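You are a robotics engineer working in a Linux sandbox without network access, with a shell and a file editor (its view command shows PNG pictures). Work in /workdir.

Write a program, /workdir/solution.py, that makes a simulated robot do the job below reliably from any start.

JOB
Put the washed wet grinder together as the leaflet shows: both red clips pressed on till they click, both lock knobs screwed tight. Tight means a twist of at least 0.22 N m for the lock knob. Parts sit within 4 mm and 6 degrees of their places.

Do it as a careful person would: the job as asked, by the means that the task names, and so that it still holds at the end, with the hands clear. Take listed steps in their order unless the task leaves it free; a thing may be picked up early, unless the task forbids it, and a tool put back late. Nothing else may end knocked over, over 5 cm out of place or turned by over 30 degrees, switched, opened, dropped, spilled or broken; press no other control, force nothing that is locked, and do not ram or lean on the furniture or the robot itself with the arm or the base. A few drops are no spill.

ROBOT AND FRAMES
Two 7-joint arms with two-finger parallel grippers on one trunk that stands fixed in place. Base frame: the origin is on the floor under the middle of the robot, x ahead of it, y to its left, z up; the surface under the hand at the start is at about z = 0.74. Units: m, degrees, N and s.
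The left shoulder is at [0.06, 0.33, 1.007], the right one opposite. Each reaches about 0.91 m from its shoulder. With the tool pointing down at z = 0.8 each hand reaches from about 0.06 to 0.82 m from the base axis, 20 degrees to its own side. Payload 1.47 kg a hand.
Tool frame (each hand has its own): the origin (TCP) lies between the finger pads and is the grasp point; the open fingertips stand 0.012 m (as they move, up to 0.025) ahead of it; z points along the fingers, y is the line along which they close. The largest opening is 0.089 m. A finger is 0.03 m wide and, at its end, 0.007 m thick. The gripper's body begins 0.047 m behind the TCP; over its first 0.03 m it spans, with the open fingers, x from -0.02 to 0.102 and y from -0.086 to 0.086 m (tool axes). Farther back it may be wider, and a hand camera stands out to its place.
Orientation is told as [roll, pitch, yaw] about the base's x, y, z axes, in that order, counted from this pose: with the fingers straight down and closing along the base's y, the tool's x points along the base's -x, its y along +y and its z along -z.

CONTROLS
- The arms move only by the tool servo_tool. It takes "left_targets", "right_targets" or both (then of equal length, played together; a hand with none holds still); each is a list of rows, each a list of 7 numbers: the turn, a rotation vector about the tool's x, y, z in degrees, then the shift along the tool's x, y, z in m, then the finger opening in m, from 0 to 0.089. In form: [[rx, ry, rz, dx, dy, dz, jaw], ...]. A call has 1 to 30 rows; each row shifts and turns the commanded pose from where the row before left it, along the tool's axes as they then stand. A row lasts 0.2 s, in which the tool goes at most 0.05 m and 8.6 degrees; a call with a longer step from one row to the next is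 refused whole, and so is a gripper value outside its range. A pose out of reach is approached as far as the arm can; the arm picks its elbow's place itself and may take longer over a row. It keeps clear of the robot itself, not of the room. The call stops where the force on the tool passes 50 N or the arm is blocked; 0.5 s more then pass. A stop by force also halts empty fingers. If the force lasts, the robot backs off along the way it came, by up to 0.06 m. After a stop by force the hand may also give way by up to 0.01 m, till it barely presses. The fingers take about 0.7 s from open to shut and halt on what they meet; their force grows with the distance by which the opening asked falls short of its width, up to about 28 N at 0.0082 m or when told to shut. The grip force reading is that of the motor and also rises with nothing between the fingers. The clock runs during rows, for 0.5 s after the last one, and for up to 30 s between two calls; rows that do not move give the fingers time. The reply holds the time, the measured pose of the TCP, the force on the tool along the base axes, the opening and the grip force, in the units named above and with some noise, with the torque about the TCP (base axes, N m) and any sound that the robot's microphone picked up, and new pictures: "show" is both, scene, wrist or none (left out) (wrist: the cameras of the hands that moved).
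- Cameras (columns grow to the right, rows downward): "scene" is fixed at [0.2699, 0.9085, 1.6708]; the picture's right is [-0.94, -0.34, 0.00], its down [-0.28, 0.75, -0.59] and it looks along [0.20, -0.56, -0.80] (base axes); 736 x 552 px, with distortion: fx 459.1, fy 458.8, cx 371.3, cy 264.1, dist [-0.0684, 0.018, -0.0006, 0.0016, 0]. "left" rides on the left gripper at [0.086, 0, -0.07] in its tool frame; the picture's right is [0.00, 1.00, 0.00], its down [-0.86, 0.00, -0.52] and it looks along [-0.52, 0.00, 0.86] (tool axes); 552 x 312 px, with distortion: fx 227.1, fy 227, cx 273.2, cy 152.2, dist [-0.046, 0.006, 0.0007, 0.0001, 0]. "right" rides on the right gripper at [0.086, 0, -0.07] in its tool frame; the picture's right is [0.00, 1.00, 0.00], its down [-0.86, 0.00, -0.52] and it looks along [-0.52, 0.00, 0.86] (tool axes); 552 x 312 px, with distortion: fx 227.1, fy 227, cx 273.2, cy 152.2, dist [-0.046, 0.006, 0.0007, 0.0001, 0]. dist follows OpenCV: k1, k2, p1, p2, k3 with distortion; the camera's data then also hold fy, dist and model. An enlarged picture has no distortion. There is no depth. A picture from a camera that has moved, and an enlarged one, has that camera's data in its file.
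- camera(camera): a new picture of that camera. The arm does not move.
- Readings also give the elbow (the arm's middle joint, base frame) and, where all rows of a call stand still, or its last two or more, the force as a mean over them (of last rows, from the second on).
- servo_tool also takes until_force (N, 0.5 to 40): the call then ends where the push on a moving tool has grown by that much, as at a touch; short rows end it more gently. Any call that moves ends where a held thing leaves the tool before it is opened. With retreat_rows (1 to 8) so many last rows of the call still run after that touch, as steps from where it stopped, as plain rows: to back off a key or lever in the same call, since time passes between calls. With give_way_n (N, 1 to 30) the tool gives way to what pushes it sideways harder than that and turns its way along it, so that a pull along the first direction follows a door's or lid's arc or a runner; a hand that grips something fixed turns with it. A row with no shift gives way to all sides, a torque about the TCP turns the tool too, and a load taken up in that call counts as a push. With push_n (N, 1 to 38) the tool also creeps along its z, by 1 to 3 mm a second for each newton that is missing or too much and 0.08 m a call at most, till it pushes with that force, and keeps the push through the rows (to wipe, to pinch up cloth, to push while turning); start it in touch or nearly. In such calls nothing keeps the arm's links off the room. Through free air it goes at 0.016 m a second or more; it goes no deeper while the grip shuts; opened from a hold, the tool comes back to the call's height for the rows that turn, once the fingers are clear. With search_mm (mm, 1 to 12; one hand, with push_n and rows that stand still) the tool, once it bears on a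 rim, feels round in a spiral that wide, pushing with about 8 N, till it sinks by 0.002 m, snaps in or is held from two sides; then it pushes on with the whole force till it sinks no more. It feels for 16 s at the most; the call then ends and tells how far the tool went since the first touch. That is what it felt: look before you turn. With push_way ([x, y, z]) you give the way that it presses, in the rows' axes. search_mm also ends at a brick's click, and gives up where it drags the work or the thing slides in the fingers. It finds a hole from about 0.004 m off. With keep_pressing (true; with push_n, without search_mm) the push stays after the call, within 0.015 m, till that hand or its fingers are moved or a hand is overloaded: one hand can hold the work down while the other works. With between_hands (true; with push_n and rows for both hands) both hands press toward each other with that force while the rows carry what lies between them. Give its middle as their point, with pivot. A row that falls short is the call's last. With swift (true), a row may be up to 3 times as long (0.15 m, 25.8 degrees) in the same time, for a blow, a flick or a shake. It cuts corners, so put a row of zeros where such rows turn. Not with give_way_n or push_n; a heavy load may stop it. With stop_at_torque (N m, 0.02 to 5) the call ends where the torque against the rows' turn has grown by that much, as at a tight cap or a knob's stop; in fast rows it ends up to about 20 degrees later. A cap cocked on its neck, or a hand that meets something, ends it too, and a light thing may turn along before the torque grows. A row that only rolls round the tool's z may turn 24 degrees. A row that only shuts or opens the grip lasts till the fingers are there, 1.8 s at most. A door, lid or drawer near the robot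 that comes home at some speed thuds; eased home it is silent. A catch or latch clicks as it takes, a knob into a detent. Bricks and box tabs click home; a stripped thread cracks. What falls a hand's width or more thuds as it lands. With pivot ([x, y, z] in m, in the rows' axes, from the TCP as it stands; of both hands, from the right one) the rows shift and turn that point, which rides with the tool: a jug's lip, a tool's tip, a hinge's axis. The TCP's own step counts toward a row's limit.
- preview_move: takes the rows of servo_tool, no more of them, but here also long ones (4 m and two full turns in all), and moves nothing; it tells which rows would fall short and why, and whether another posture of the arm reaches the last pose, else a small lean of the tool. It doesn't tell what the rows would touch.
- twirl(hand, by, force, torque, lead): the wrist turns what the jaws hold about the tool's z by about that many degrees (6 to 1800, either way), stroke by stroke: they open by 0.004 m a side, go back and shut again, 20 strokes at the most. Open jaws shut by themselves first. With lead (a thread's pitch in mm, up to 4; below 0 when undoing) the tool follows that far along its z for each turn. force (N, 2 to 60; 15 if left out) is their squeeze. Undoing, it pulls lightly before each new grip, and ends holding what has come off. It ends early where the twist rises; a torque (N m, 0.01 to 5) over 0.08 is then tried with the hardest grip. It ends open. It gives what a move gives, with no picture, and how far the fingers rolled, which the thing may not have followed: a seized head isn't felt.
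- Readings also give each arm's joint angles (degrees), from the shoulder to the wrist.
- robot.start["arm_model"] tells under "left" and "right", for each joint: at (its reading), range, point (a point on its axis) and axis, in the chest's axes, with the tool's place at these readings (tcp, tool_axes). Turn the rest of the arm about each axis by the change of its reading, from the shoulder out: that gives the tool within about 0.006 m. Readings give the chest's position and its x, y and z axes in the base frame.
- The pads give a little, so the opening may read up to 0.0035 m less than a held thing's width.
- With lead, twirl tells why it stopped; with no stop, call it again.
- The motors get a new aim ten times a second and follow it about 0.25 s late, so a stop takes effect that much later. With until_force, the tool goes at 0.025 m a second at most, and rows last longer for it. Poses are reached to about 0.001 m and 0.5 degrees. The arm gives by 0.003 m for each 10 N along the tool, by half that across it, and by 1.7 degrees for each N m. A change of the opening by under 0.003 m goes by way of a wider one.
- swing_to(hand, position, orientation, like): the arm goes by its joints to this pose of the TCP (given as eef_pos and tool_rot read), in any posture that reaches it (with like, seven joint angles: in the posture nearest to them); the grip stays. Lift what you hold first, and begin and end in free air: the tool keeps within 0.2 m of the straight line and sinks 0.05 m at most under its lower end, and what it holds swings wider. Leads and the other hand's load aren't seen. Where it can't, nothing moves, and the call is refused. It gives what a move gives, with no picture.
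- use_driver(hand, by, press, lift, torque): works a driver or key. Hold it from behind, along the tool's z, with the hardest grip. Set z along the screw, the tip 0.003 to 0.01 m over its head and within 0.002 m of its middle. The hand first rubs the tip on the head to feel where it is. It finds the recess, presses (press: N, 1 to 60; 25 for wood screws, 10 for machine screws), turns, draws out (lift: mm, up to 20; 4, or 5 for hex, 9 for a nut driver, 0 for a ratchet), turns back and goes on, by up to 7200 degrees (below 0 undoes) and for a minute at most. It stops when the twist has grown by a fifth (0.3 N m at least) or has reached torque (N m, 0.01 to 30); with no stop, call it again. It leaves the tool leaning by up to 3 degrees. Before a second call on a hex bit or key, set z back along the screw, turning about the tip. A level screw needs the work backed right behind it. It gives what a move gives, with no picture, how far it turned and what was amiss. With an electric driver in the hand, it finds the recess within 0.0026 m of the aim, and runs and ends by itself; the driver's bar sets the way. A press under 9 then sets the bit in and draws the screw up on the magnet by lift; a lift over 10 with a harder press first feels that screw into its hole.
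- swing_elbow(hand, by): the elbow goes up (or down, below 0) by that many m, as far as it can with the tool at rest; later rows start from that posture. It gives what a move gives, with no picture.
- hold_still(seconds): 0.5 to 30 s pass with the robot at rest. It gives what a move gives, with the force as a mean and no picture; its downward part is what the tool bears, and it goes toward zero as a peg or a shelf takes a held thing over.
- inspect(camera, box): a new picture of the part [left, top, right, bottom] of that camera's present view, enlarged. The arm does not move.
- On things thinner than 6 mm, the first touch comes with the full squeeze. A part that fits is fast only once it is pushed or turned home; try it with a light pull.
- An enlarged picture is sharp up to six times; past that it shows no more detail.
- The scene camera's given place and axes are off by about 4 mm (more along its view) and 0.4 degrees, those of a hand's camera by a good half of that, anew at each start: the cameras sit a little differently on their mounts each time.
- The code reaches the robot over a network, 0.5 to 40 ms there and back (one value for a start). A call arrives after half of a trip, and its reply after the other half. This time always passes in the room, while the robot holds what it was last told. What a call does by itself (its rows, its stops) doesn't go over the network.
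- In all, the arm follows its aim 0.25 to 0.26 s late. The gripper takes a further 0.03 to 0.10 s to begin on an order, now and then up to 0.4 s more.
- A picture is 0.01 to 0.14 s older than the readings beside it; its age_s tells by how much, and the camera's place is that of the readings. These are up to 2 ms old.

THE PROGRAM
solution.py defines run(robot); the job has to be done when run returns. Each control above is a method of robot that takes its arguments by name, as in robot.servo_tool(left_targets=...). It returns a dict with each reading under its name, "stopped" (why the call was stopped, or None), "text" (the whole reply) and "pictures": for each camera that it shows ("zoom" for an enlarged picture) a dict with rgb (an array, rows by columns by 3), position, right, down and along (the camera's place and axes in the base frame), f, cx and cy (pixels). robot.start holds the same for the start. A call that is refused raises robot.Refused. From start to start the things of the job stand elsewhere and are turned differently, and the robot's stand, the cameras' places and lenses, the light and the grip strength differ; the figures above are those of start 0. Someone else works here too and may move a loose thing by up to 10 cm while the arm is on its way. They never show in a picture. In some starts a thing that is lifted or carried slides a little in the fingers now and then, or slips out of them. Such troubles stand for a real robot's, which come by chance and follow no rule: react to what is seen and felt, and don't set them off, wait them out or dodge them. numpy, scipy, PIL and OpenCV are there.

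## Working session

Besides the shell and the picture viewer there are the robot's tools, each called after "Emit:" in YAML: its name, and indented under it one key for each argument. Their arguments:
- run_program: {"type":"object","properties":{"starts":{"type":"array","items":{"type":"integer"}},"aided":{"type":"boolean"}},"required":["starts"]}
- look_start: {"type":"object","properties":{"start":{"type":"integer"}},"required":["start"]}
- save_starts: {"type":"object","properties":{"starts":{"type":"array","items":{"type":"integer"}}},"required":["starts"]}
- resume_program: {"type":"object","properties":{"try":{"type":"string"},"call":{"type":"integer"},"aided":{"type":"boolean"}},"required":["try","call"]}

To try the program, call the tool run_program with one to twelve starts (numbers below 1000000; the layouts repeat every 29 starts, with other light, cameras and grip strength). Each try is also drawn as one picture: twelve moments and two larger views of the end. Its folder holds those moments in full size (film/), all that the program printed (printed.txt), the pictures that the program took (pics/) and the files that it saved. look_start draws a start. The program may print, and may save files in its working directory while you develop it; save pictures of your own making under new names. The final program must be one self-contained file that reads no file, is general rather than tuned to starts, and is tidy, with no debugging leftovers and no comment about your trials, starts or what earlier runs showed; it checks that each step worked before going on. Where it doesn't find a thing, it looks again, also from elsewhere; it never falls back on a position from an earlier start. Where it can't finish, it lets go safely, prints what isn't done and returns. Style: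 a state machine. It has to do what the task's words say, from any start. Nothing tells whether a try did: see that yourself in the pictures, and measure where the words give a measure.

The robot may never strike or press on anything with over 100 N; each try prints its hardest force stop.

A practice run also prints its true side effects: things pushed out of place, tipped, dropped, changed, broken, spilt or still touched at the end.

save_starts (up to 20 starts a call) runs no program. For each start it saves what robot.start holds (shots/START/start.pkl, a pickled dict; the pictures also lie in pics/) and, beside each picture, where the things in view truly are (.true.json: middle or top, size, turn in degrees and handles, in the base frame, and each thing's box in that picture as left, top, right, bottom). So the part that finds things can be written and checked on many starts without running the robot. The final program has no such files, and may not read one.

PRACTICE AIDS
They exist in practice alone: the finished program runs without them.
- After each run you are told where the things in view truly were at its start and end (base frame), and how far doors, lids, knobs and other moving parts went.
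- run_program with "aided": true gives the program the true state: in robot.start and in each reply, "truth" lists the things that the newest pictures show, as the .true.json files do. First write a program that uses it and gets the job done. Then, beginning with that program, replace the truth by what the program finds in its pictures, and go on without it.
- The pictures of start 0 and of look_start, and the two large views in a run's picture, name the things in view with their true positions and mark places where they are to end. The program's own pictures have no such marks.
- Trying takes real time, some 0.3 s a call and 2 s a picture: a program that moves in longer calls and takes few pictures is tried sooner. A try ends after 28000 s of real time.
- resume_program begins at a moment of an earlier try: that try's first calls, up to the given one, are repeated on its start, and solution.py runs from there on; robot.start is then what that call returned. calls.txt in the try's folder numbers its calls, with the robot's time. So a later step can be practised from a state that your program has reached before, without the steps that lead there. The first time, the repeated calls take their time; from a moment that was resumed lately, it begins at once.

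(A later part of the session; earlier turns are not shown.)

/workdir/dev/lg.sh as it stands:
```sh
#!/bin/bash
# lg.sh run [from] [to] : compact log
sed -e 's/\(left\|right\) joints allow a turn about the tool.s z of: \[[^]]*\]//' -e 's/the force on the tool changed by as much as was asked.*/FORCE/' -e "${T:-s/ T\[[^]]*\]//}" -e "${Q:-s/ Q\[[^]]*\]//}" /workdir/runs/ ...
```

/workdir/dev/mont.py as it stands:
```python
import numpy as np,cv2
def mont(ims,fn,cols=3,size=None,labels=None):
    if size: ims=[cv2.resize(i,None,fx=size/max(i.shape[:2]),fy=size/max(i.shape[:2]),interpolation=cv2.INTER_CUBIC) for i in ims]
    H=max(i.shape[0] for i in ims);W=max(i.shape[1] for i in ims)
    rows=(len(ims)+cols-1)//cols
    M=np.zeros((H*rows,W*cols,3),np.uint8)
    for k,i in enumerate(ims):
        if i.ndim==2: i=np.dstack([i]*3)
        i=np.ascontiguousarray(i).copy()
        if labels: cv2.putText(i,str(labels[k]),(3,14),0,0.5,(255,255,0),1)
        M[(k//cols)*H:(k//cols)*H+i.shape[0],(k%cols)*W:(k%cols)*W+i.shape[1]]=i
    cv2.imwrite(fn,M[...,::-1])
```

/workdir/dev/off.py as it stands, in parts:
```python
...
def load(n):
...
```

```bash
cd /workdir; for r in 023_start11 023_start12 023_start2 023_start3 023_start4 023_start5 023_start6 023_start7 023_start8 023_start9 024_start1 024_start9 024_start10; do echo == $r; awk '/PLAN.*roller stone/{p=1} /PLAN.*red clip/{p=0} p' runs/$r/log.txt | grep -E "PLAN|shortfall|measure_support|measure_fitted" | cut -c1-150; done 2>&1 | head -130
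```

```text
== 023_start11
 PLAN 1s roller stone right cost 4.7 pitch 0  from [523.0 -372.0 0.0] h28.6 l0.0 to [499.8 181.7 113.7] h90.1 l0.1
 measure_support 1.0s [0.76 0.83 0.76 0.79] [500.2 230.0 120.7] h90.3 l0.1 true [501.0 230.0 120.0] h-90.0 l0.0 tilt0
 shortfall -0.9
 measure_fitted 0.2s [0.62] [500.3 180.8 113.6] h90.4 l0.7 true [501.0 181.0 114.0] h90.0 l0.0 tilt0
 PLAN 5s roller stone left cost 6.9 pitch 12 RELAY from [535.6 -33.7 -0.0] h87.5 l0.0 to [461.6 -131.4 0.0] h90.0 l0.0
 shortfall -0.3
 PLAN 0s roller stone left cost 2.5 pitch 0  from [462.0 -131.6 -0.0] h90.1 l0.0 to [499.9 279.0 114.7] h90.3 l0.1
 measure_support 1.0s [0.65 0.79 0.72 0.82] [500.0 229.9 120.6] h90.1 l0.1 true [500.0 230.0 120.0] h-90.0 l0.0 tilt0
 shortfall -0.7
 measure_fitted 0.2s [0.71] [499.5 279.4 112.7] h90.1 l0.5 true [500.0 279.0 114.0] h90.0 l0.0 tilt0
== 023_start12
 PLAN 0s roller stone right cost 4.7 pitch 0  from [341.7 -352.4 -0.0] h6.1 l0.0 to [499.9 131.7 113.4] h89.9 l0.1
 measure_support 1.0s [0.35 0.2  0.4  0.22] [499.7 181.0 120.0] h90.5 l0.7 true [502.0 181.0 120.0] h-86.0 l0.0 tilt0
 shortfall 45.2
 shortfall 0.8
 measure_fitted 0.2s [0.62] [500.8 129.0 113.6] h90.4 l0.8 true [501.0 130.0 114.0] h-89.0 l0.0 tilt0
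 PLAN 10s roller stone right cost 8.9 pitch 27 RELAY from [672.0 -12.8 0.0] h84.4 l0.0 to [393.2 -152.4 0.0] h90.0 l0.0
 PLAN 3s roller stone right cost 5.4 pitch 0 RELAY from [695.9 -160.6 -0.0] h73.9 l0.0 to [393.2 -152.4 0.0] h90.0 l0.0
 shortfall 0.5
 PLAN 0s roller stone left cost 2.8 pitch 0  from [389.7 -152.5 -0.0] h91.8 l0.0 to [499.2 230.1 114.2] h90.5 l0.7
 measure_support 1.2s [0.72 0.76 0.76 0.83] [500.0 179.6 120.0] h90.6 l0.2 true [501.0 180.0 120.0] h-89.0 l0.0 tilt0
 shortfall -0.7
 measure_fitted 0.2s [0.7] [499.0 229.7 112.5] h90.7 l0.7 true [500.0 229.0 102.0] h-89.0 l0.0 tilt45
== 023_start2
 PLAN 1s roller stone right cost 4.0 pitch 0  from [486.4 -236.7 -0.0] h83.8 l0.0 to [501.4 128.2 113.7] h90.1 l0.1
 measure_support 1.0s [0.72 0.81 0.73 0.83] [500.7 177.4 121.3] h90.2 l0.1 true [501.0 178.0 120.0] h-90.0 l0.0 tilt0
 shortfall -1.1
 measure_fitted 0.2s [0.63] [500.8 127.9 113.7] h89.9 l0.3 true [501.0 129.0 114.0] h90.0 l0.0 tilt0
 PLAN 7s roller stone left cost 6.9 pitch 12 RELAY from [476.4 -84.5 0.0] h87.3 l0.0 to [428.1 -156.5 0.0] h90.0 l0.0
 shortfall -1.1
 PLAN 0s roller stone left cost 2.5 pitch 0  from [428.0 -157.5 -0.0] h89.5 l0.0 to [500.6 226.4 115.3] h90.2 l0.1
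 measure_support 1.1s [0.71 0.81 0.73 0.83] [500.7 176.3 120.3] h90.2 l0.2 true [501.0 178.0 120.0] h-90.0 l0.0 tilt0
 shortfall -1.1
 measure_fitted 0.2s [0.66] [500.7 225.1 112.6] h90.1 l0.6 true [501.0 226.0 114.0] h90.0 l0.0 tilt0
== 023_start3
 PLAN 7s roller stone right cost 5.0 pitch 0 RELAY from [572.3 -281.9 -0.0] h64.5 l0.0 to [436.0 -87.8 0.0] h90.0 l0.0
 shortfall -0.1
 PLAN 1s roller stone left cost 2.5 pitch 0  from [435.3 -87.7 -0.0] h90.1 l0.0 to [551.1 277.7 114.7] h89.8 l0.1
 measure_support 0.9s [0.7  0.8  0.74 0.81] [551.2 228.1 121.4] h89.9 l0.2 true [550.0 229.0 120.0] h-90.0 l0.0 tilt0
 shortfall -1.3
 measure_fitted 0.2s [0.71] [550.4 276.7 113.6] h89.9 l1.0 true [549.0 277.0 114.0] h-90.0 l0.0 tilt0
 PLAN 4s roller stone right cost 5.6 pitch 0 RELAY from [353.3 -287.8 0.0] h140.0 l0.0 to [436.0 -87.8 0.0] h180.0 l0.0
 shortfall 0.5
 PLAN 1s roller stone left cost 2.8 pitch 0  from [437.8 -87.9 -0.0] h-179.8 l0.0 to [551.2 179.0 115.6] h-90.1 l0.2
 measure_support 1.0s [0.65 0.67 0.6  0.52] [549.9 228.3 121.3] h90.6 l0.3 true [550.0 229.0 120.0] h-89.0 l0.0 tilt0
 shortfall -1.2
 measure_fitted 0.2s [0.64] [549.9 179.6 113.8] h-89.0 l0.6 true [550.0 181.0 114.0] h-89.0 l0.0 tilt0
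== 023_start4
 PLAN 2s roller stone left cost 3.4 pitch 0  from [325.4 -14.4 -0.0] h145.3 l0.0 to [501.2 229.8 114.9] h90.1 l0.0
 measure_support 1.0s [0.69 0.76 0.74 0.83] [502.3 181.0 120.2] h90.3 l0.0 true [502.0 181.0 120.0] h-90.0 l0.0 tilt0
 shortfall -1.1
 measure_fitted 0.2s [0.7] [502.2 228.8 112.4] h89.9 l0.8 true [502.0 228.0 114.0] h-90.0 l0.0 tilt0
 PLAN 1s roller stone right cost 4.6 pitch 0  from [463.0 -118.8 -0.0] h91.1 l0.0 to [502.6 132.0 114.2] h-89.7 l0.0
 measure_support 1.0s [0.67 0.78 0.72 0.83] [501.5 180.5 120.9] h90.1 l0.1 true [501.0 180.0 120.0] h-90.0 l0.0 tilt0
 shortfall 43.9
 shortfall 0.1
 measure_fitted 0.1s [0.6] [503.3 129.9 113.5] h-89.6 l1.0 true [503.0 131.0 114.0] h91.0 l0.0 tilt0
== 023_start5
 PLAN 1s roller stone right cost 4.3 pitch 0  from [458.3 -119.9 -0.0] h90.0 l0.0 to [500.7 130.9 113.5] h-89.8 l0.1
 PLAN 1s roller stone right cost 7.3 pitch 0  from [461.5 -123.9 -0.0] h90.3 l0.0 to [500.7 130.9 113.5] h-89.8 l0.1
 measure_support 0.9s [0.72 0.8  0.76 0.83] [499.7 179.9 121.1] h90.3 l0.1 true [500.0 179.0 120.0] h-90.0 l0.0 tilt0
 shortfall -1.2
 measure_fitted 0.2s [0.64] [500.8 131.2 113.8] h-89.9 l0.5 true [501.0 131.0 111.0] h90.0 l0.0 tilt6
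 PLAN 4s roller stone right cost 6.9 pitch 12 RELAY from [713.5 -3.9 -0.0] h158.8 l0.0 to [418.2 -149.8 0.0] h135.0 l0.0
 shortfall 0.4
 PLAN 0s roller stone left cost 2.4 pitch 0  from [418.8 -149.6 -0.0] h135.1 l0.0 to [499.4 228.9 115.2] h90.3 l0.1
 measure_support 0.9s [0.65 0.79 0.69 0.81] [500.4 180.1 120.5] h90.2 l0.2 true [500.0 179.0 120.0] h-90.0 l0.0 tilt0
 shortfall -1.7
 measure_fitted 0.2s [0.69] [500.0 229.8 112.5] h89.9 l0.6 true [500.0 229.0 114.0] h90.0 l0.0 tilt0
== 023_start6
 PLAN 8s roller stone right cost 5.0 pitch 0 RELAY from [558.6 -229.4 -0.0] h66.4 l0.0 to [428.2 -144.5 0.0] h90.0 l0.0
 shortfall 0.3
 PLAN 1s roller stone left cost 2.5 pitch 0  from [428.4 -143.3 0.0] h90.5 l0.0 to [551.0 277.0 114.1] h89.9 l0.0
 PLAN 1s roller stone left cost 2.9 pitch 0  from [395.1 -84.9 -0.0] h-1.0 l0.0 to [551.0 277.0 114.1] h-90.1 l0.0
 measure_support 0.8s [0.72 0.8  0.75 0.83] [550.3 228.4 120.4] h90.0 l0.1 true [551.0 229.0 120.0] h-90.0 l0.0 tilt0
 shortfall -0.5
 measure_fitted 0.2s [0.74] [549.7 277.1 113.1] h-89.5 l0.9 true [551.0 278.0 104.0] h90.0 l0.0 tilt150
 PLAN 3s roller stone right cost 5.2 pitch 0 RELAY from [417.2 -314.2 0.0] h176.1 l0.0 to [428.2 -144.5 0.0] h180.0 l0.0
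 shortfall 0.2
 PLAN 1s roller stone left cost 2.7 pitch 0  from [427.9 -145.1 0.0] h-179.1 l0.0 to [550.3 179.4 114.4] h-90.0 l0.1
 measure_support 1.1s [0.74 0.81 0.78 0.82] [550.1 228.9 120.3] h90.3 l0.1 true [551.0 230.0 120.0] h-90.0 l0.0 tilt0
 shortfall -0.6
 measure_fitted 0.2s [0.65] [550.9 180.4 113.3] h-89.3 l0.7 true [551.0 182.0 114.0] h-89.0 l0.0 tilt0
== 023_start7
 PLAN 2s roller stone right cost 5.7 pitch 0  from [419.8 -244.8 -0.0] h22.5 l0.0 to [448.9 232.6 113.5] h90.2 l0.1
 measure_support 1.0s [0.69 0.8  0.73 0.81] [448.2 281.1 120.8] h90.3 l0.1 true [449.0 281.0 120.0] h-90.0 l0.0 tilt0
 shortfall -0.6
 measure_fitted 0.2s [0.69] [447.5 231.3 113.3] h90.4 l0.5 true [448.0 232.0 114.0] h-89.0 l0.0 tilt0
 PLAN 3s roller stone right cost 5.4 pitch 0 RELAY from [417.6 -14.3 -0.0] h86.6 l0.0 to [322.1 -41.7 0.0] h135.0 l0.0
 shortfall -0.1
 PLAN 1s roller stone left cost 2.5 pitch 0  from [323.9 -42.2 -0.0] h134.9 l0.0 to [447.9 330.1 114.8] h90.3 l0.1
 PLAN 0s roller stone left cost 2.5 pitch 0  from [435.0 -75.2 0.0] h52.3 l0.0 to [447.9 330.1 114.8] h90.3 l0.1
 measure_support 0.9s [0.66 0.72 0.69 0.83] [447.8 281.3 120.2] h89.5 l0.2 true [449.0 281.0 120.0] h-91.0 l0.0 tilt0
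 shortfall -0.8
 measure_fitted 0.2s [0.63] [449.1 330.3 112.4] h89.5 l0.5 true [450.0 329.0 106.0] h89.0 l0.0 tilt110
== 023_start8
 PLAN 11s roller stone right cost 5.1 pitch 0 RELAY from [391.3 -238.3 -0.0] h164.1 l0.0 to [411.3 -53.0 0.0] h135.0 l0.0
 shortfall 0.1
 PLAN 1s roller stone left cost 2.6 pitch 0  from [411.9 -54.0 0.0] h135.4 l0.0 to [598.4 331.1 113.5] h90.0 l0.1
 measure_support 1.0s [0.72 0.78 0.73 0.82] [599.0 282.1 119.5] h90.1 l0.1 true [600.0 282.0 120.0] h-90.0 l0.0 tilt0
 shortfall -0.3
 measure_fitted 0.2s [0.68] [599.0 332.5 112.1] h90.3 l0.4 true [600.0 332.0 114.0] h90.0 l0.0 tilt0
 PLAN 5s roller stone right cost 9.5 pitch 49 RELAY from [778.5 52.1 -0.0] h46.3 l0.0 to [411.3 -53.0 0.0] h135.0 l0.0
 shortfall 0.5
 PLAN 0s roller stone left cost 2.9 pitch 0  from [412.7 -53.7 -0.0] h135.1 l0.0 to [599.1 233.1 113.5] h-89.9 l0.1
 measure_support 1.1s [0.74 0.81 0.77 0.83] [599.1 282.4 119.5] h90.4 l0.2 true [600.0 282.0 120.0] h-90.0 l0.0 tilt0
 shortfall -0.6
 measure_fitted 0.2s [0.65] [599.6 232.5 112.5] h-89.7 l0.5 true [601.0 232.0 114.0] h91.0 l0.0 tilt0
== 023_start9
== 024_start1
 PLAN 2s roller stone left cost 2.6 pitch 0  from [484.5 -90.0 -0.0] h34.4 l0.0 to [450.3 280.3 113.4] h90.2 l0.0
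 measure_support 0.8s [0.69 0.78 0.72 0.8 ] [450.9 230.7 119.9] h90.2 l0.0 true [451.0 230.0 120.0] h-90.0 l0.0 tilt0
 shortfall -1.0
 measure_fitted 0.2s [0.66] [451.0 279.8 112.0] h90.2 l0.4 true [451.0 279.0 114.0] h-90.0 l0.0 tilt0
 PLAN 1s roller stone right cost 4.4 pitch 0  from [364.1 -373.8 -0.0] h95.4 l0.0 to [451.1 181.7 113.9] h90.2 l0.0
 measure_support 0.8s [0.68 0.78 0.72 0.81] [450.4 230.5 120.9] h90.2 l0.2 true [450.0 231.0 120.0] h-90.0 l0.0 tilt0
 shortfall -0.6
 measure_fitted 0.2s [0.65] [450.6 181.1 113.7] h90.2 l0.8 true [451.0 182.0 114.0] h-90.0 l0.0 tilt0
== 024_start9
 PLAN 1s roller stone right cost 4.1 pitch 0  from [714.8 -499.2 0.0] h51.6 l0.0 to [451.1 179.7 114.0] h90.2 l0.2
 PLAN 2s roller stone right cost 4.2 pitch 0  from [360.0 -299.1 0.0] h87.3 l0.0 to [451.1 179.7 114.0] h90.2 l0.2
 PLAN 2s roller stone right cost 6.4 pitch 39 RELAY from [350.6 -192.9 20.7] h-60.5 l68.1 to [314.6 -99.2 0.0] h-60.0 l0.0
 shortfall 1.7
 PLAN 2s roller stone left cost 2.6 pitch 0  from [311.6 -99.8 0.0] h119.9 l0.0 to [450.8 277.7 114.0] h90.2 l0.2
 measure_support 1.0s [0.7  0.76 0.74 0.82] [451.4 228.7 120.1] h90.2 l0.0 true [451.0 230.0 120.0] h-90.0 l0.0 tilt0
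 shortfall -1.0
 measure_fitted 0.1s [0.64] [451.4 278.2 112.8] h90.3 l0.6 true [451.0 279.0 104.0] h90.0 l0.0 tilt120
 PLAN 0s roller stone right cost 6.2 pitch 0  from [641.3 48.3 0.0] h81.7 l0.0 to [451.6 179.7 114.1] h90.2 l0.0
 measure_support 0.9s [0.71 0.78 0.73 0.75] [451.0 229.8 121.0] h90.1 l0.2 true [451.0 230.0 120.0] h-90.0 l0.0 tilt0
```

```bash
cd /workdir; cat dev/off.py; ls shots | head -40; python3 - <<'E'
import json,glob,collections
S=collections.defaultdict(set)
for f in sorted(glob.glob('shots/*/pics/*scene*.true.json')):
    d=json.load(open(f))
    T=d if isinstance(d,list) else d.get('things',d)
    for t in T:
        S[t['name']].add(tuple(t['size']))
for k,v in S.items(): print(k,v)
E
```

```text
import sys,glob,pickle,time; sys.path.insert(0,'/workdir/dev')
for f in sorted(glob.glob('/workdir/src/[a-y]_*.py')): exec(compile(open(f).read(),f,'exec'))
from mont import mont
np.set_printoptions(suppress=True,linewidth=200)
class Fake:
    def __init__(s,n): s.start=pickle.load(open(f'/workdir/shots/{n}/start.pkl','rb'))
KINDS={k.name:k for k in (BASE,LEAFLET,COUPLER,DRUM,BUSH,CRADLE,STONE,CLIP,WIPER,LID,ARM,KNOB)}
def truth_frame(t):
    off={'grinder base':(0.047,0),'green wiper':(0.005,0.012),'lock arm':(0.0875,0),'leaflet':(0,0.0965)}.get(t['name'],(0,0))
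    return shift(*t['centre'][:2],TABLE)@turn('z',t['yaw'])@shift(-off[0],-off[1])
def load(n):
    d=glob.glob(f'/workdir/runs/01[123]_start{n}/z.pkl')[0]
    S,T,log=pickle.load(open(d,'rb'))
    mounts={'left':np.eye(4),'right':np.eye(4)};V=[]
    for tag,side,pic,tool,w in S:
        v=View(pic,mounts[side]);v.tool=tool;v.screens=[(finger_shape(w,1.2),tool)];v.tag=tag;v.side=side;V.append(v)
    things=[Thing(KINDS[t['name']],truth_frame(t)) for t in T]
    if n==9: things=[t for t in things if not(t.kind is CRADLE and t.frame[0,3]>0.28)]
    return V,things,log
def draw(v,items,scale=1,screens=(),gamma=0.8):
    im=cv2.resize(v.rgb,None,fx=scale,fy=scale,interpolation=cv2.INTER_CUBIC)
    im=np.clip((im/255.)**gamma*255,0,255).astype(np.uint8)
    for shape,frame in items:
        m=Match(v,shape,frame,screens)
        for p in m.pixels: cv2.circle(im,tuple(np.round(((p+0.5)*scale-0.5)*16).astype(int).tolist()),10,(0,255,0),-1,cv2.LINE_AA,4)
    return im
def load_cal(n):
    V,things,log=load(n);M=pickle.load(open('/workdir/dev/mounts.pkl','rb'))[n]
    for v in V:
        if v.side=='left': v.mount[:]=M[0]
        elif n not in (9,10,12): v.mount[:]=M[1]
    return [v for v in V if v.tag=='survey'],things
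def run_data(run):
    ST,V=pickle.load(open(glob.glob(f'/workdir/runs/{run}/z.pkl')[0],'rb'));out={}
    for d in V:
        pic=dict(d['pic']);pic['rgb']=cv2.imdecode(pic['rgb'],1);v=View(pic,d['mount']);v.tool=v.stated@inverse(CAMERA);v.screens=[(finger_shape(d['width'],1.2),v.tool)];v.truth=d['truth'];v.side=d['side'];v.grip=d['width'];out[d['n']]=v
    return ST,out
def things_of(S):
    out=[]
    for name,d,*_ in S['things']:
        t=Thing({**KINDS,'arm pedestal':PEDESTAL}[name],None);t.__dict__.update(d);out.append(t)
    for t,e in zip(out,S['things']):
        if len(e)>2 and e[2] is not None: t.support=out[e[2]]
    return out
def save(ims,name='a',cols=2):
    h=max(i.shape[0] for i in ims);w=max(i.shape[1] for i in ims)
    ims=[cv2.copyMakeBorder(i,0,h-i.shape[0],0,w-i.shape[1],0) for i in ims]
    while len(ims)%cols: ims.append(np.zeros_like(ims[0]))
    cv2.imwrite(f'/workdir/pics/{name}.png',np.vstack([np.hstack(ims[i:i+cols]) for i in range(0,len(ims),cols)])[...,::-1])
def job_at(run,idx):
    import io,os
    ST,V=pickle.load(open(glob.glob(f'/workdir/runs/{run}/z.pkl')[0],'rb'))
    class R: start=ST['start']
    job=Job(R());src=open('/workdir/dev/hook.py').read();a=src.index('def restore');b=src.index('def wrap_log')
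    g=dict(globals());g['KINDS']={**KINDS,'arm pedestal':PEDESTAL};g['N']=[0];exec(src[a:b],g);g['restore'](job,ST['list'][idx]);return job
0
1
10
11
12
13
14
2
3
4
5
6
7
8
9
black coupler {(0.056, 0.056, 0.016)}
grinder drum {(0.204, 0.204, 0.11)}
white bush {(0.022, 0.022, 0.012)}
roller cradle {(0.17, 0.136, 0.118)}
roller stone {(0.064, 0.056, 0.056)}
green wiper {(0.026, 0.04, 0.044)}
drum lid {(0.208, 0.208, 0.024)}
lock arm {(0.219, 0.106, 0.013)}
red clip {(0.017, 0.027, 0.018)}
lock knob {(0.033, 0.033, 0.022)}
grinder base {(0.332, 0.224, 0.248)}
leaflet {(0.42, 0.193, 0.265)}
```

```bash
cd /workdir; Q="s/xxx//" W=230 dev/lg.sh 024_start11 386 640 | grep -v -E "^    |sight_closely|scan " | head -120
```

```text
  322 t444 servo r n3  p[515.5 169.9 243.8] F[-0.5 -0.1 -0.1] w63.9 g0 Q[51.8 49.9 -10.5 41.2 8.1 89.5 85.9] 
  323 t445 servo r n1  p[515.5 169.9 243.8] F[0.7 0.1 -0.4] w63.9 g0 Q[51.8 49.9 -10.5 41.2 8.1 89.5 85.9] 
  324 t447 servo r n9 {'until_force': 10} p[514.9 168.3 272.8] F[0.1 -0.3 -0.8] w63.9 g0 Q[49.4 58.6 -9.7 20.2 8.5 101.2 87.0] right hand out of reach, approached as far as the arm can: row 7 (row 7: the arm is stretched; short by
!! SETBACK the arm fell short
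== recover #58 n324 real 866 cpu 106
== search #59 n324 real 866 cpu 106
  325 t452 servo l n10  p[406.8 212.0 258.6] F[0.3 0.0 0.6] w27.9 g0 Q[6.8 -51.5 19.1 170.2 36.4 17.4 -24.3] 
  326 t453 servo l n1  p[406.9 211.9 258.8] F[0.9 0.6 0.4] w27.9 g0 Q[6.9 -51.5 19.0 170.2 36.4 17.4 -24.4] 
  327 t454 servo l n1  p[406.5 212.1 259.4] F[0.9 0.2 -0.1] w89.0 g0 Q[7.3 -51.8 18.9 170.6 36.7 16.8 -24.5] 

== choose #60 n330 real 884 cpu 110
== examine #61 n330 real 884 cpu 110
  331 t458 servo l n10  p[329.2 547.8 361.6] F[-1.1 0.0 -0.7] w89.0 g0 Q[-27.7 -25.5 -8.5 119.0 -3.5 86.1 -35.1] 
  332 t472 servo l n16  p[353.5 156.6 276.3] F[-0.2 -0.5 0.1] w89.0 g0 Q[25.2 -61.6 11.1 172.6 -3.0 24.7 -71.9] 
  333 t473 servo l n1  p[353.7 156.8 276.3] F[0.1 -0.4 -0.3] w89.0 g0 Q[25.2 -61.5 11.0 172.5 -3.0 24.7 -71.9] 
  334 t474 servo l n1  p[353.7 156.8 276.3] F[0.2 -0.4 0.0] w89.0 g0 Q[25.2 -61.5 11.0 172.5 -3.0 24.7 -71.9] 
  335 t477 servo l n1  p[368.0 162.4 263.1] F[0.1 -0.9 -0.2] w89.0 g0 Q[23.5 -56.9 9.4 173.3 -3.8 19.1 -73.5] 
  336 t478 servo l n1  p[367.8 162.4 263.0] F[0.3 0.2 -0.2] w89.0 g0 Q[23.5 -57.0 9.6 173.4 -3.9 19.1 -73.4] 
  338 t488 servo l n4  p[356.9 178.2 265.4] F[-0.6 -0.1 0.5] w89.0 g0 Q[18.1 -59.1 18.2 168.3 -2.5 33.6 -60.7] 
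  339 t488 swing l n0 {'by': 0.15} p[356.8 177.6 265.2] F[-1.1 -0.4 -0.6] w89.0 g0 Q[23.2 -57.6 12.7 167.9 -12.3 34.3 -53.2] left hand out of reach, approached as far as the arm can: row 1
  340 t494 servo l n24  p[439.8 264.0 287.7] F[0.6 0.1 -0.5] w89.0 g0 Q[-19.8 -43.6 23.9 151.1 36.4 44.6 52.7] 
  341 t495 swing l n0 {'by': 0.15} p[439.7 263.9 287.6] F[-0.3 0.8 0.2] w89.0 g0 Q[-14.4 -42.3 19.5 151.6 31.6 42.5 56.2] left hand out of reach, approached as far as the arm can: row 1
  342 t495 servo l n1  p[439.8 264.0 287.6] F[-0.2 0.6 -0.2] w89.0 g0 Q[-14.4 -42.3 19.5 151.6 31.7 42.5 56.2] 
  344 t496 swing l n0 {'by': 0.15} p[439.6 264.4 287.9] F[0.0 -0.4 0.1] w89.0 g0 Q[-6.1 -40.9 12.4 152.3 23.8 39.9 62.0] left hand out of reach, approached as far as the arm can: row 1
  345 t499 servo l n4  p[390.2 266.2 289.4] F[-0.8 -0.4 0.0] w89.0 g0 Q[-10.2 -52.4 17.1 155.1 22.4 51.0 76.9] 
  346 t500 swing l n0 {'by': 0.15} p[390.2 266.3 288.7] F[0.0 0.7 -0.1] w89.0 g0 Q[-1.4 -50.9 10.0 155.7 13.7 48.9 83.8] left hand out of reach, approached as far as the arm can: row 1
  347 t502 servo l n7  p[380.9 254.7 291.9] F[0.1 0.4 -0.3] w89.0 g0 Q[-13.4 -46.2 20.6 146.5 19.1 62.9 116.5] 
  348 t502 swing l n0 {'by': 0.15} p[380.8 254.6 291.6] F[0.4 0.2 -0.4] w89.0 g0 Q[-7.2 -44.8 16.1 146.8 14.6 61.6 120.4] left hand out of reach, approached as far as the arm can: row 1
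  349 t504 servo l n4  p[423.7 240.0 292.3] F[0.1 -0.3 0.5] w89.0 g0 Q[-11.5 -34.5 20.3 139.7 16.7 59.0 131.3] 
  350 t505 swing l n0 {'by': 0.15} p[423.5 239.7 292.6] F[0.6 0.2 -0.8] w89.0 g0 Q[2.5 -32.7 9.0 140.1 8.1 57.4 138.5] left hand out of reach, approached as far as the arm can: row 1
  351 t505 servo l n1  p[423.5 239.8 292.8] F[-0.7 0.4 0.1] w89.0 g0 Q[2.4 -32.7 9.0 140.1 8.1 57.4 138.4] 
  353 t512 servo l n11  p[307.5 258.3 286.2] F[-1.0 -1.2 0.2] w89.0 g0 Q[21.8 -42.8 -14.4 142.9 6.4 82.1 71.5] 
  354 t513 swing l n0 {'by': 0.15} p[308.0 258.4 285.7] F[0.6 1.0 -0.9] w89.0 g0 Q[8.7 -41.1 -4.9 142.6 12.5 83.3 64.5] left hand out of reach, approached as far as the arm can: row 1
  355 t519 servo l n28  p[344.2 207.9 265.9] F[0.3 -0.1 -0.2] w89.0 g0 Q[64.3 -61.3 -23.3 159.3 -47.5 65.9 -86.7] 
  356 t520 swing l n0 {'by': 0.15} p[344.0 208.0 265.8] F[-0.4 -0.3 -0.5] w89.0 g0 Q[63.2 -61.0 -22.5 159.5 -46.7 65.1 -87.3] left hand out of reach, approached as far as the arm can: row 1
  357 t521 servo l n4  p[368.5 193.8 260.5] F[1.2 -0.1 -0.1] w89.0 g0 Q[66.6 -63.2 -34.5 160.0 -52.4 56.3 -105.2] 
  358 t522 swing l n0 {'by': 0.15} p[368.4 193.9 260.4] F[0.4 0.6 0.5] w89.0 g0 Q[40.5 -53.7 -14.8 163.0 -26.0 41.2 -124.9] left hand out of reach, approached as far as the arm can: row 1
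  359 t523 servo l n1  p[368.4 194.0 260.5] F[0.2 -0.6 -0.2] w89.0 g0 Q[40.6 -53.8 -14.9 163.1 -26.1 41.2 -124.9] 
 tell_rest 1.5s roller stone views 4 0.39 [501.7 180.8 114.6] h91.0 l1.1 z[0.0 0.0 1.0] up[-0.0 0.0 1.0] true [502.0 181.0 114.0] h91.0 l0.0 tilt0
== choose #62 n360 real 993 cpu 138
 PLAN 2s roller stone left cost 5.3 pitch 1  from [501.7 180.8 114.6] h91.0 l1.1 to [500.4 182.9 114.6] h90.0 l0.0
== approach #63 n360 real 995 cpu 140
  361 t528 swing l n0 {'by': 0.15} p[369.0 193.8 260.5] F[0.9 -0.5 0.3] w89.0 g0 Q[30.8 -52.5 -5.6 163.7 -13.3 38.5 -134.3] left hand out of reach, approached as far as the arm can: row 1
  362 t534 servo l n23  p[331.0 551.6 359.1] F[0.2 -0.3 -0.4] w89.0 g0 Q[-32.2 -24.5 -5.4 118.8 -2.0 85.6 -37.1] 
  363 t535 servo l n1  p[331.1 551.4 359.0] F[-0.3 -0.2 0.7] w73.8 g0 Q[-32.2 -24.6 -5.4 118.9 -2.1 85.5 -37.1] 
!! SETBACK there is no way to the roller stone
== recover #64 n363 real 1009 cpu 143
  364 t537 servo l n3  p[331.1 551.4 359.0] F[0.2 0.1 -0.3] w73.8 g0 Q[-32.2 -24.6 -5.4 118.9 -2.1 85.5 -37.1] 
  365 t538 servo l n1  p[331.1 551.4 359.0] F[0.0 0.2 0.7] w73.8 g0 Q[-32.2 -24.6 -5.4 118.9 -2.1 85.5 -37.1] 
  366 t540 servo l n9 {'until_force': 10} p[329.7 553.3 402.4] F[0.6 -0.4 -1.1] w73.8 g0 Q[-31.9 -22.9 -5.7 110.3 -2.1 92.4 -37.4] 
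  367 t542 servo l n4  p[331.0 551.6 432.5] F[0.6 -1.3 0.3] w73.8 g0 Q[-31.5 -21.1 -5.7 103.7 -1.9 97.2 -37.2] 
== search #65 n367 real 1015 cpu 143
  368 t544 servo l n4  p[330.6 549.6 359.7] F[-0.2 -0.1 0.1] w73.8 g0 Q[-33.3 -24.7 -4.4 119.0 -1.7 85.7 -37.3] 
  369 t550 servo l n22  p[334.7 181.0 221.3] F[-0.1 -0.3 -0.4] w73.8 g0 Q[30.5 -44.2 -0.2 159.0 -4.3 50.6 -136.0] 
  370 t550 servo l n1  p[334.5 180.8 221.3] F[0.6 0.2 0.2] w73.8 g0 Q[30.5 -44.2 -0.2 159.0 -4.2 50.6 -136.0] 
  371 t551 servo l n1  p[334.5 180.8 221.3] F[0.2 0.3 0.7] w88.7 g0 Q[30.5 -44.2 -0.2 159.0 -4.2 50.6 -136.0] 

== choose #66 n374 real 1039 cpu 148
== examine #67 n374 real 1039 cpu 148
  375 t561 servo l n22  p[328.1 549.8 358.6] F[0.8 0.4 0.0] w88.7 g0 Q[-32.2 -25.1 -5.3 119.4 -2.3 85.7 -36.9] 
  376 t576 servo l n16  p[355.5 158.2 275.2] F[0.5 -0.2 -0.2] w88.7 g0 Q[23.8 -61.5 12.6 172.8 0.2 24.0 -74.5] 
  377 t577 servo l n1  p[355.7 158.5 275.1] F[0.2 -0.3 0.1] w88.7 g0 Q[23.8 -61.4 12.5 172.8 0.2 24.0 -74.5] 
  378 t578 servo l n1  p[355.7 158.5 275.1] F[0.1 -0.5 0.3] w88.7 g0 Q[23.8 -61.4 12.5 172.7 0.2 24.0 -74.5] 
  379 t580 servo l n1  p[370.3 161.7 263.2] F[0.1 0.4 0.2] w88.7 g0 Q[22.3 -56.2 11.3 173.1 -0.5 18.4 -75.8] 
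  380 t581 servo l n1  p[370.1 161.7 263.0] F[0.2 0.7 1.7] w88.7 g0 Q[22.2 -56.3 11.4 173.2 -0.5 18.3 -75.8] 
  382 t589 servo l n4  p[358.5 177.0 265.9] F[-0.3 -0.2 0.4] w88.7 g0 Q[15.2 -59.0 21.7 167.8 2.3 33.5 -63.4] 
  383 t591 swing l n0 {'by': 0.15} p[358.5 177.5 265.4] F[1.2 0.1 -0.2] w88.7 g0 Q[30.4 -55.7 4.8 167.0 -24.5 36.1 -44.7] left hand out of reach, approached as far as the arm can: row 1
  384 t596 servo l n24  p[438.2 266.5 287.4] F[0.5 -0.1 -0.1] w88.7 g0 Q[-9.2 -42.1 14.9 152.8 27.1 40.2 59.7] 
  385 t597 servo l n1  p[438.2 266.5 287.5] F[0.1 -0.1 -0.4] w88.7 g0 Q[-9.1 -42.1 14.9 152.8 27.1 40.2 59.7] 
  387 t599 servo l n4  p[434.9 261.7 288.1] F[-0.4 -0.6 -0.1] w88.7 g0 Q[-14.9 -41.9 21.7 149.4 24.7 45.7 75.3] 
  388 t600 swing l n0 {'by': 0.15} p[435.1 261.7 288.1] F[0.9 -0.1 0.5] w88.7 g0 Q[-6.2 -40.2 14.3 149.9 16.7 43.6 81.4] left hand out of reach, approached as far as the arm can: row 1
  389 t602 servo l n8  p[422.8 237.0 293.4] F[0.0 -1.1 0.5] w88.7 g0 Q[-19.1 -36.6 26.7 139.1 21.6 61.0 127.9] 
  390 t603 swing l n0 {'by': 0.15} p[422.7 237.2 292.9] F[0.3 0.2 -0.6] w88.7 g0 Q[-9.5 -34.3 19.2 139.6 15.4 59.1 133.0] left hand out of reach, approached as far as the arm can: row 1
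  391 t604 servo l n1  p[422.7 237.2 293.3] F[-0.6 -0.4 0.4] w88.7 g0 Q[-9.5 -34.3 19.2 139.5 15.4 59.1 133.0] 
  393 t605 swing l n0 {'by': 0.15} p[422.3 237.1 293.3] F[0.3 -0.7 1.2] w88.7 g0 Q[11.1 -32.2 2.4 140.0 2.9 57.4 143.4] left hand out of reach, approached as far as the arm can: row 1
  394 t611 servo l n11  p[306.2 257.7 285.9] F[-0.1 0.1 0.0] w88.7 g0 Q[31.1 -45.3 -21.0 143.3 1.6 81.5 77.3] 
  395 t612 swing l n0 {'by': 0.15} p[306.5 257.7 286.1] F[-0.2 -0.6 -0.2] w88.7 g0 Q[24.9 -43.7 -16.6 143.2 4.9 81.8 73.7] left hand out of reach, approached as far as the arm can: row 1
  396 t618 servo l n28  p[342.9 208.5 263.3] F[-0.2 0.0 -0.1] w88.7 g0 Q[79.9 -68.7 -31.4 158.6 -57.7 77.6 -78.2] 
  397 t619 swing l n0 {'by': 0.15} p[342.7 207.8 263.4] F[-0.8 0.5 -0.5] w88.7 g0 Q[43.4 -57.2 -8.7 162.2 -31.7 54.1 -99.7] left hand out of reach, approached as far as the arm can: row 1
  398 t621 servo l n4  p[369.1 195.4 261.9] F[0.5 -0.5 0.0] w88.7 g0 Q[48.4 -55.8 -22.0 162.0 -35.3 44.8 -118.3] 
  399 t622 swing l n0 {'by': 0.15} p[369.0 195.6 261.6] F[0.6 -0.2 -0.5] w88.7 g0 Q[43.8 -54.7 -18.1 162.6 -30.1 42.6 -122.1] left hand out of reach, approached as far as the arm can: row 1
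  400 t622 servo l n1  p[369.0 195.6 261.8] F[0.0 0.3 -0.8] w88.7 g0 Q[43.8 -54.7 -18.2 162.6 -30.1 42.6 -122.1] 
 tell_rest 1.2s roller stone views 4 0.39 [501.8 181.0 114.6] h91.4 l1.1 z[0.0 0.0 1.0] up[-0.0 0.0 1.0] true [502.0 181.0 114.0] h91.0 l0.0 tilt0
== choose #68 n401 real 1150 cpu 176
 PLAN 42s roller stone left cost 8.3 pitch 1  from [501.8 181.0 114.6] h91.4 l1.1 to [500.4 182.9 114.6] h90.0 l0.0
== approach #69 n401 real 1212 cpu 218
  402 t653 swing l n0 {'by': 0.15} p[369.3 195.6 261.2] F[-0.1 0.0 1.0] w88.7 g0 Q[36.3 -53.3 -11.3 163.4 -20.8 39.9 -129.0] left hand out of reach, approached as far as the arm can: row 1
  403 t658 servo l n23  p[330.4 550.7 361.4] F[0.1 0.4 0.1] w88.7 g0 Q[-23.4 -25.3 -11.9 118.6 -5.1 86.1 -34.1] 
  404 t660 servo l n1  p[330.5 550.2 361.5] F[0.0 0.3 -0.8] w73.5 g0 Q[-23.3 -25.4 -11.9 118.7 -5.2 86.1 -34.1] 
!! SETBACK there is no way to the roller stone
== recover #70 n404 real 1245 cpu 221
  405 t663 servo l n3  p[330.5 550.2 361.5] F[0.3 -0.6 -0.9] w73.5 g0 Q[-23.3 -25.4 -11.9 118.7 -5.2 86.1 -34.1] 
  406 t663 servo l n1  p[330.5 550.2 361.5] F[-0.1 0.2 0.2] w73.5 g0 Q[-23.3 -25.4 -11.9 118.7 -5.2 86.1 -34.1] 
  407 t666 servo l n10 {'until_force': 10} p[331.9 550.3 405.7] F[-0.1 -0.1 0.9] w73.5 g0 Q[-22.9 -23.3 -11.7 109.7 -4.7 93.1 -34.3] 
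  408 t667 servo l n4  p[330.7 549.7 435.9] F[0.7 -0.3 -0.4] w73.5 g0 Q[-22.6 -21.7 -11.8 103.2 -4.4 97.9 -34.6] 
== search #71 n408 real 1252 cpu 221
  409 t669 servo l n4  p[330.5 551.2 361.2] F[0.0 -0.1 -0.3] w73.5 g0 Q[-25.1 -25.0 -10.7 118.6 -4.6 86.0 -34.8] 
  410 t674 servo l n12  p[412.4 329.7 219.5] F[0.5 -0.4 0.1] w73.5 g0 Q[-19.3 -43.8 16.0 163.4 40.3 36.6 38.3] 
  411 t675 servo l n1  p[412.4 329.7 219.2] F[0.5 0.7 0.7] w73.5 g0 Q[-19.2 -43.8 15.9 163.4 40.3 36.6 38.2] 
  412 t676 servo l n1  p[412.5 329.6 219.3] F[-0.1 -0.6 0.2] w88.7 g0 Q[-19.3 -43.9 16.1 163.4 40.4 36.5 38.6] 

== choose #72 n413 real 1272 cpu 227
== examine #73 n413 real 1272 cpu 227
  414 t683 servo l n12  p[329.5 549.6 359.4] F[-0.6 -0.2 -0.2] w88.7 g0 Q[-23.2 -25.7 -12.1 119.3 -5.2 85.7 -33.8] 
  415 t698 servo l n16  p[353.7 156.8 274.5] F[0.1 0.1 -0.6] w88.7 g0 Q[27.4 -60.9 8.0 172.5 -9.2 24.9 -67.6] 
  416 t699 servo l n1  p[353.9 157.0 274.8] F[0.1 0.8 0.2] w88.7 g0 Q[27.4 -60.9 7.9 172.5 -9.2 24.9 -67.7] 
  417 t700 servo l n1  p[353.9 157.0 274.8] F[0.2 0.2 0.9] w88.7 g0 Q[27.4 -60.9 7.9 172.5 -9.2 24.9 -67.7] 
  418 t703 servo l n1  p[369.5 164.3 262.4] F[0.1 -0.1 1.2] w88.7 g0 Q[25.3 -56.3 5.8 173.1 -10.4 19.3 -69.6] 
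  419 t704 servo l n1  p[369.3 164.2 262.4] F[-0.4 -0.3 -0.7] w88.7 g0 Q[25.3 -56.4 5.9 173.2 -10.4 19.3 -69.5] 
  421 t711 servo l n4  p[358.1 179.3 263.3] F[-0.5 -0.9 -0.2] w88.7 g0 Q[19.7 -58.0 16.0 168.2 -6.3 33.5 -57.8] 
  422 t712 swing l n0 {'by': 0.15} p[358.2 179.2 263.4] F[-0.7 -0.3 -0.3] w88.7 g0 Q[24.8 -56.8 10.3 167.9 -15.4 34.3 -51.4] left hand out of reach, approached as far as the arm can: row 1
  423 t718 servo l n24  p[439.4 267.2 289.6] F[-0.1 0.2 0.8] w88.7 g0 Q[-16.7 -43.3 21.1 151.6 33.5 43.0 55.1] 
  424 t718 swing l n0 {'by': 0.15} p[439.1 267.0 289.2] F[0.4 0.7 -0.9] w88.7 g0 Q[-8.7 -41.8 14.5 152.4 26.0 40.3 60.6] left hand out of reach, approached as far as the arm can: row 1
  425 t719 servo l n1  p[439.0 266.9 289.1] F[0.1 -0.4 -0.1] w88.7 g0 Q[-8.8 -41.8 14.6 152.4 26.1 40.3 60.6] 
  427 t722 servo l n4  p[435.9 260.7 289.6] F[0.4 0.4 0.4] w88.7 g0 Q[-14.6 -41.7 21.8 149.1 23.6 45.6 76.4] 
  428 t723 swing l n0 {'by': 0.15} p[435.5 260.8 289.2] F[0.2 -0.3 0.6] w88.7 g0 Q[-5.5 -39.7 13.9 149.5 15.4 44.0 82.6] left hand out of reach, approached as far as the arm can: row 1
  429 t725 servo l n8  p[423.6 238.2 294.7] F[0.2 1.1 -0.1] w88.7 g0 Q[-18.1 -36.4 25.5 139.3 21.2 60.4 128.3] 
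  430 t726 swing l n0 {'by': 0.15} p[423.6 238.1 294.2] F[0.3 -0.3 0.6] w88.7 g0 Q[-8.2 -34.2 17.9 139.7 14.9 58.6 133.4] left hand out of reach, approached as far as the arm can: row 1
  431 t726 servo l n1  p[423.5 238.0 294.3] F[-0.5 0.4 0.3] w88.7 g0 Q[-8.3 -34.3 17.9 139.8 14.9 58.5 133.4] 
  433 t727 swing l n0 {'by': 0.15} p[423.2 238.1 294.2] F[0.1 -0.2 -0.2] w88.7 g0 Q[-8.3 -34.3 17.9 139.8 14.9 58.5 133.4] left hand out of reach, approached as far as the arm can: row 1
```

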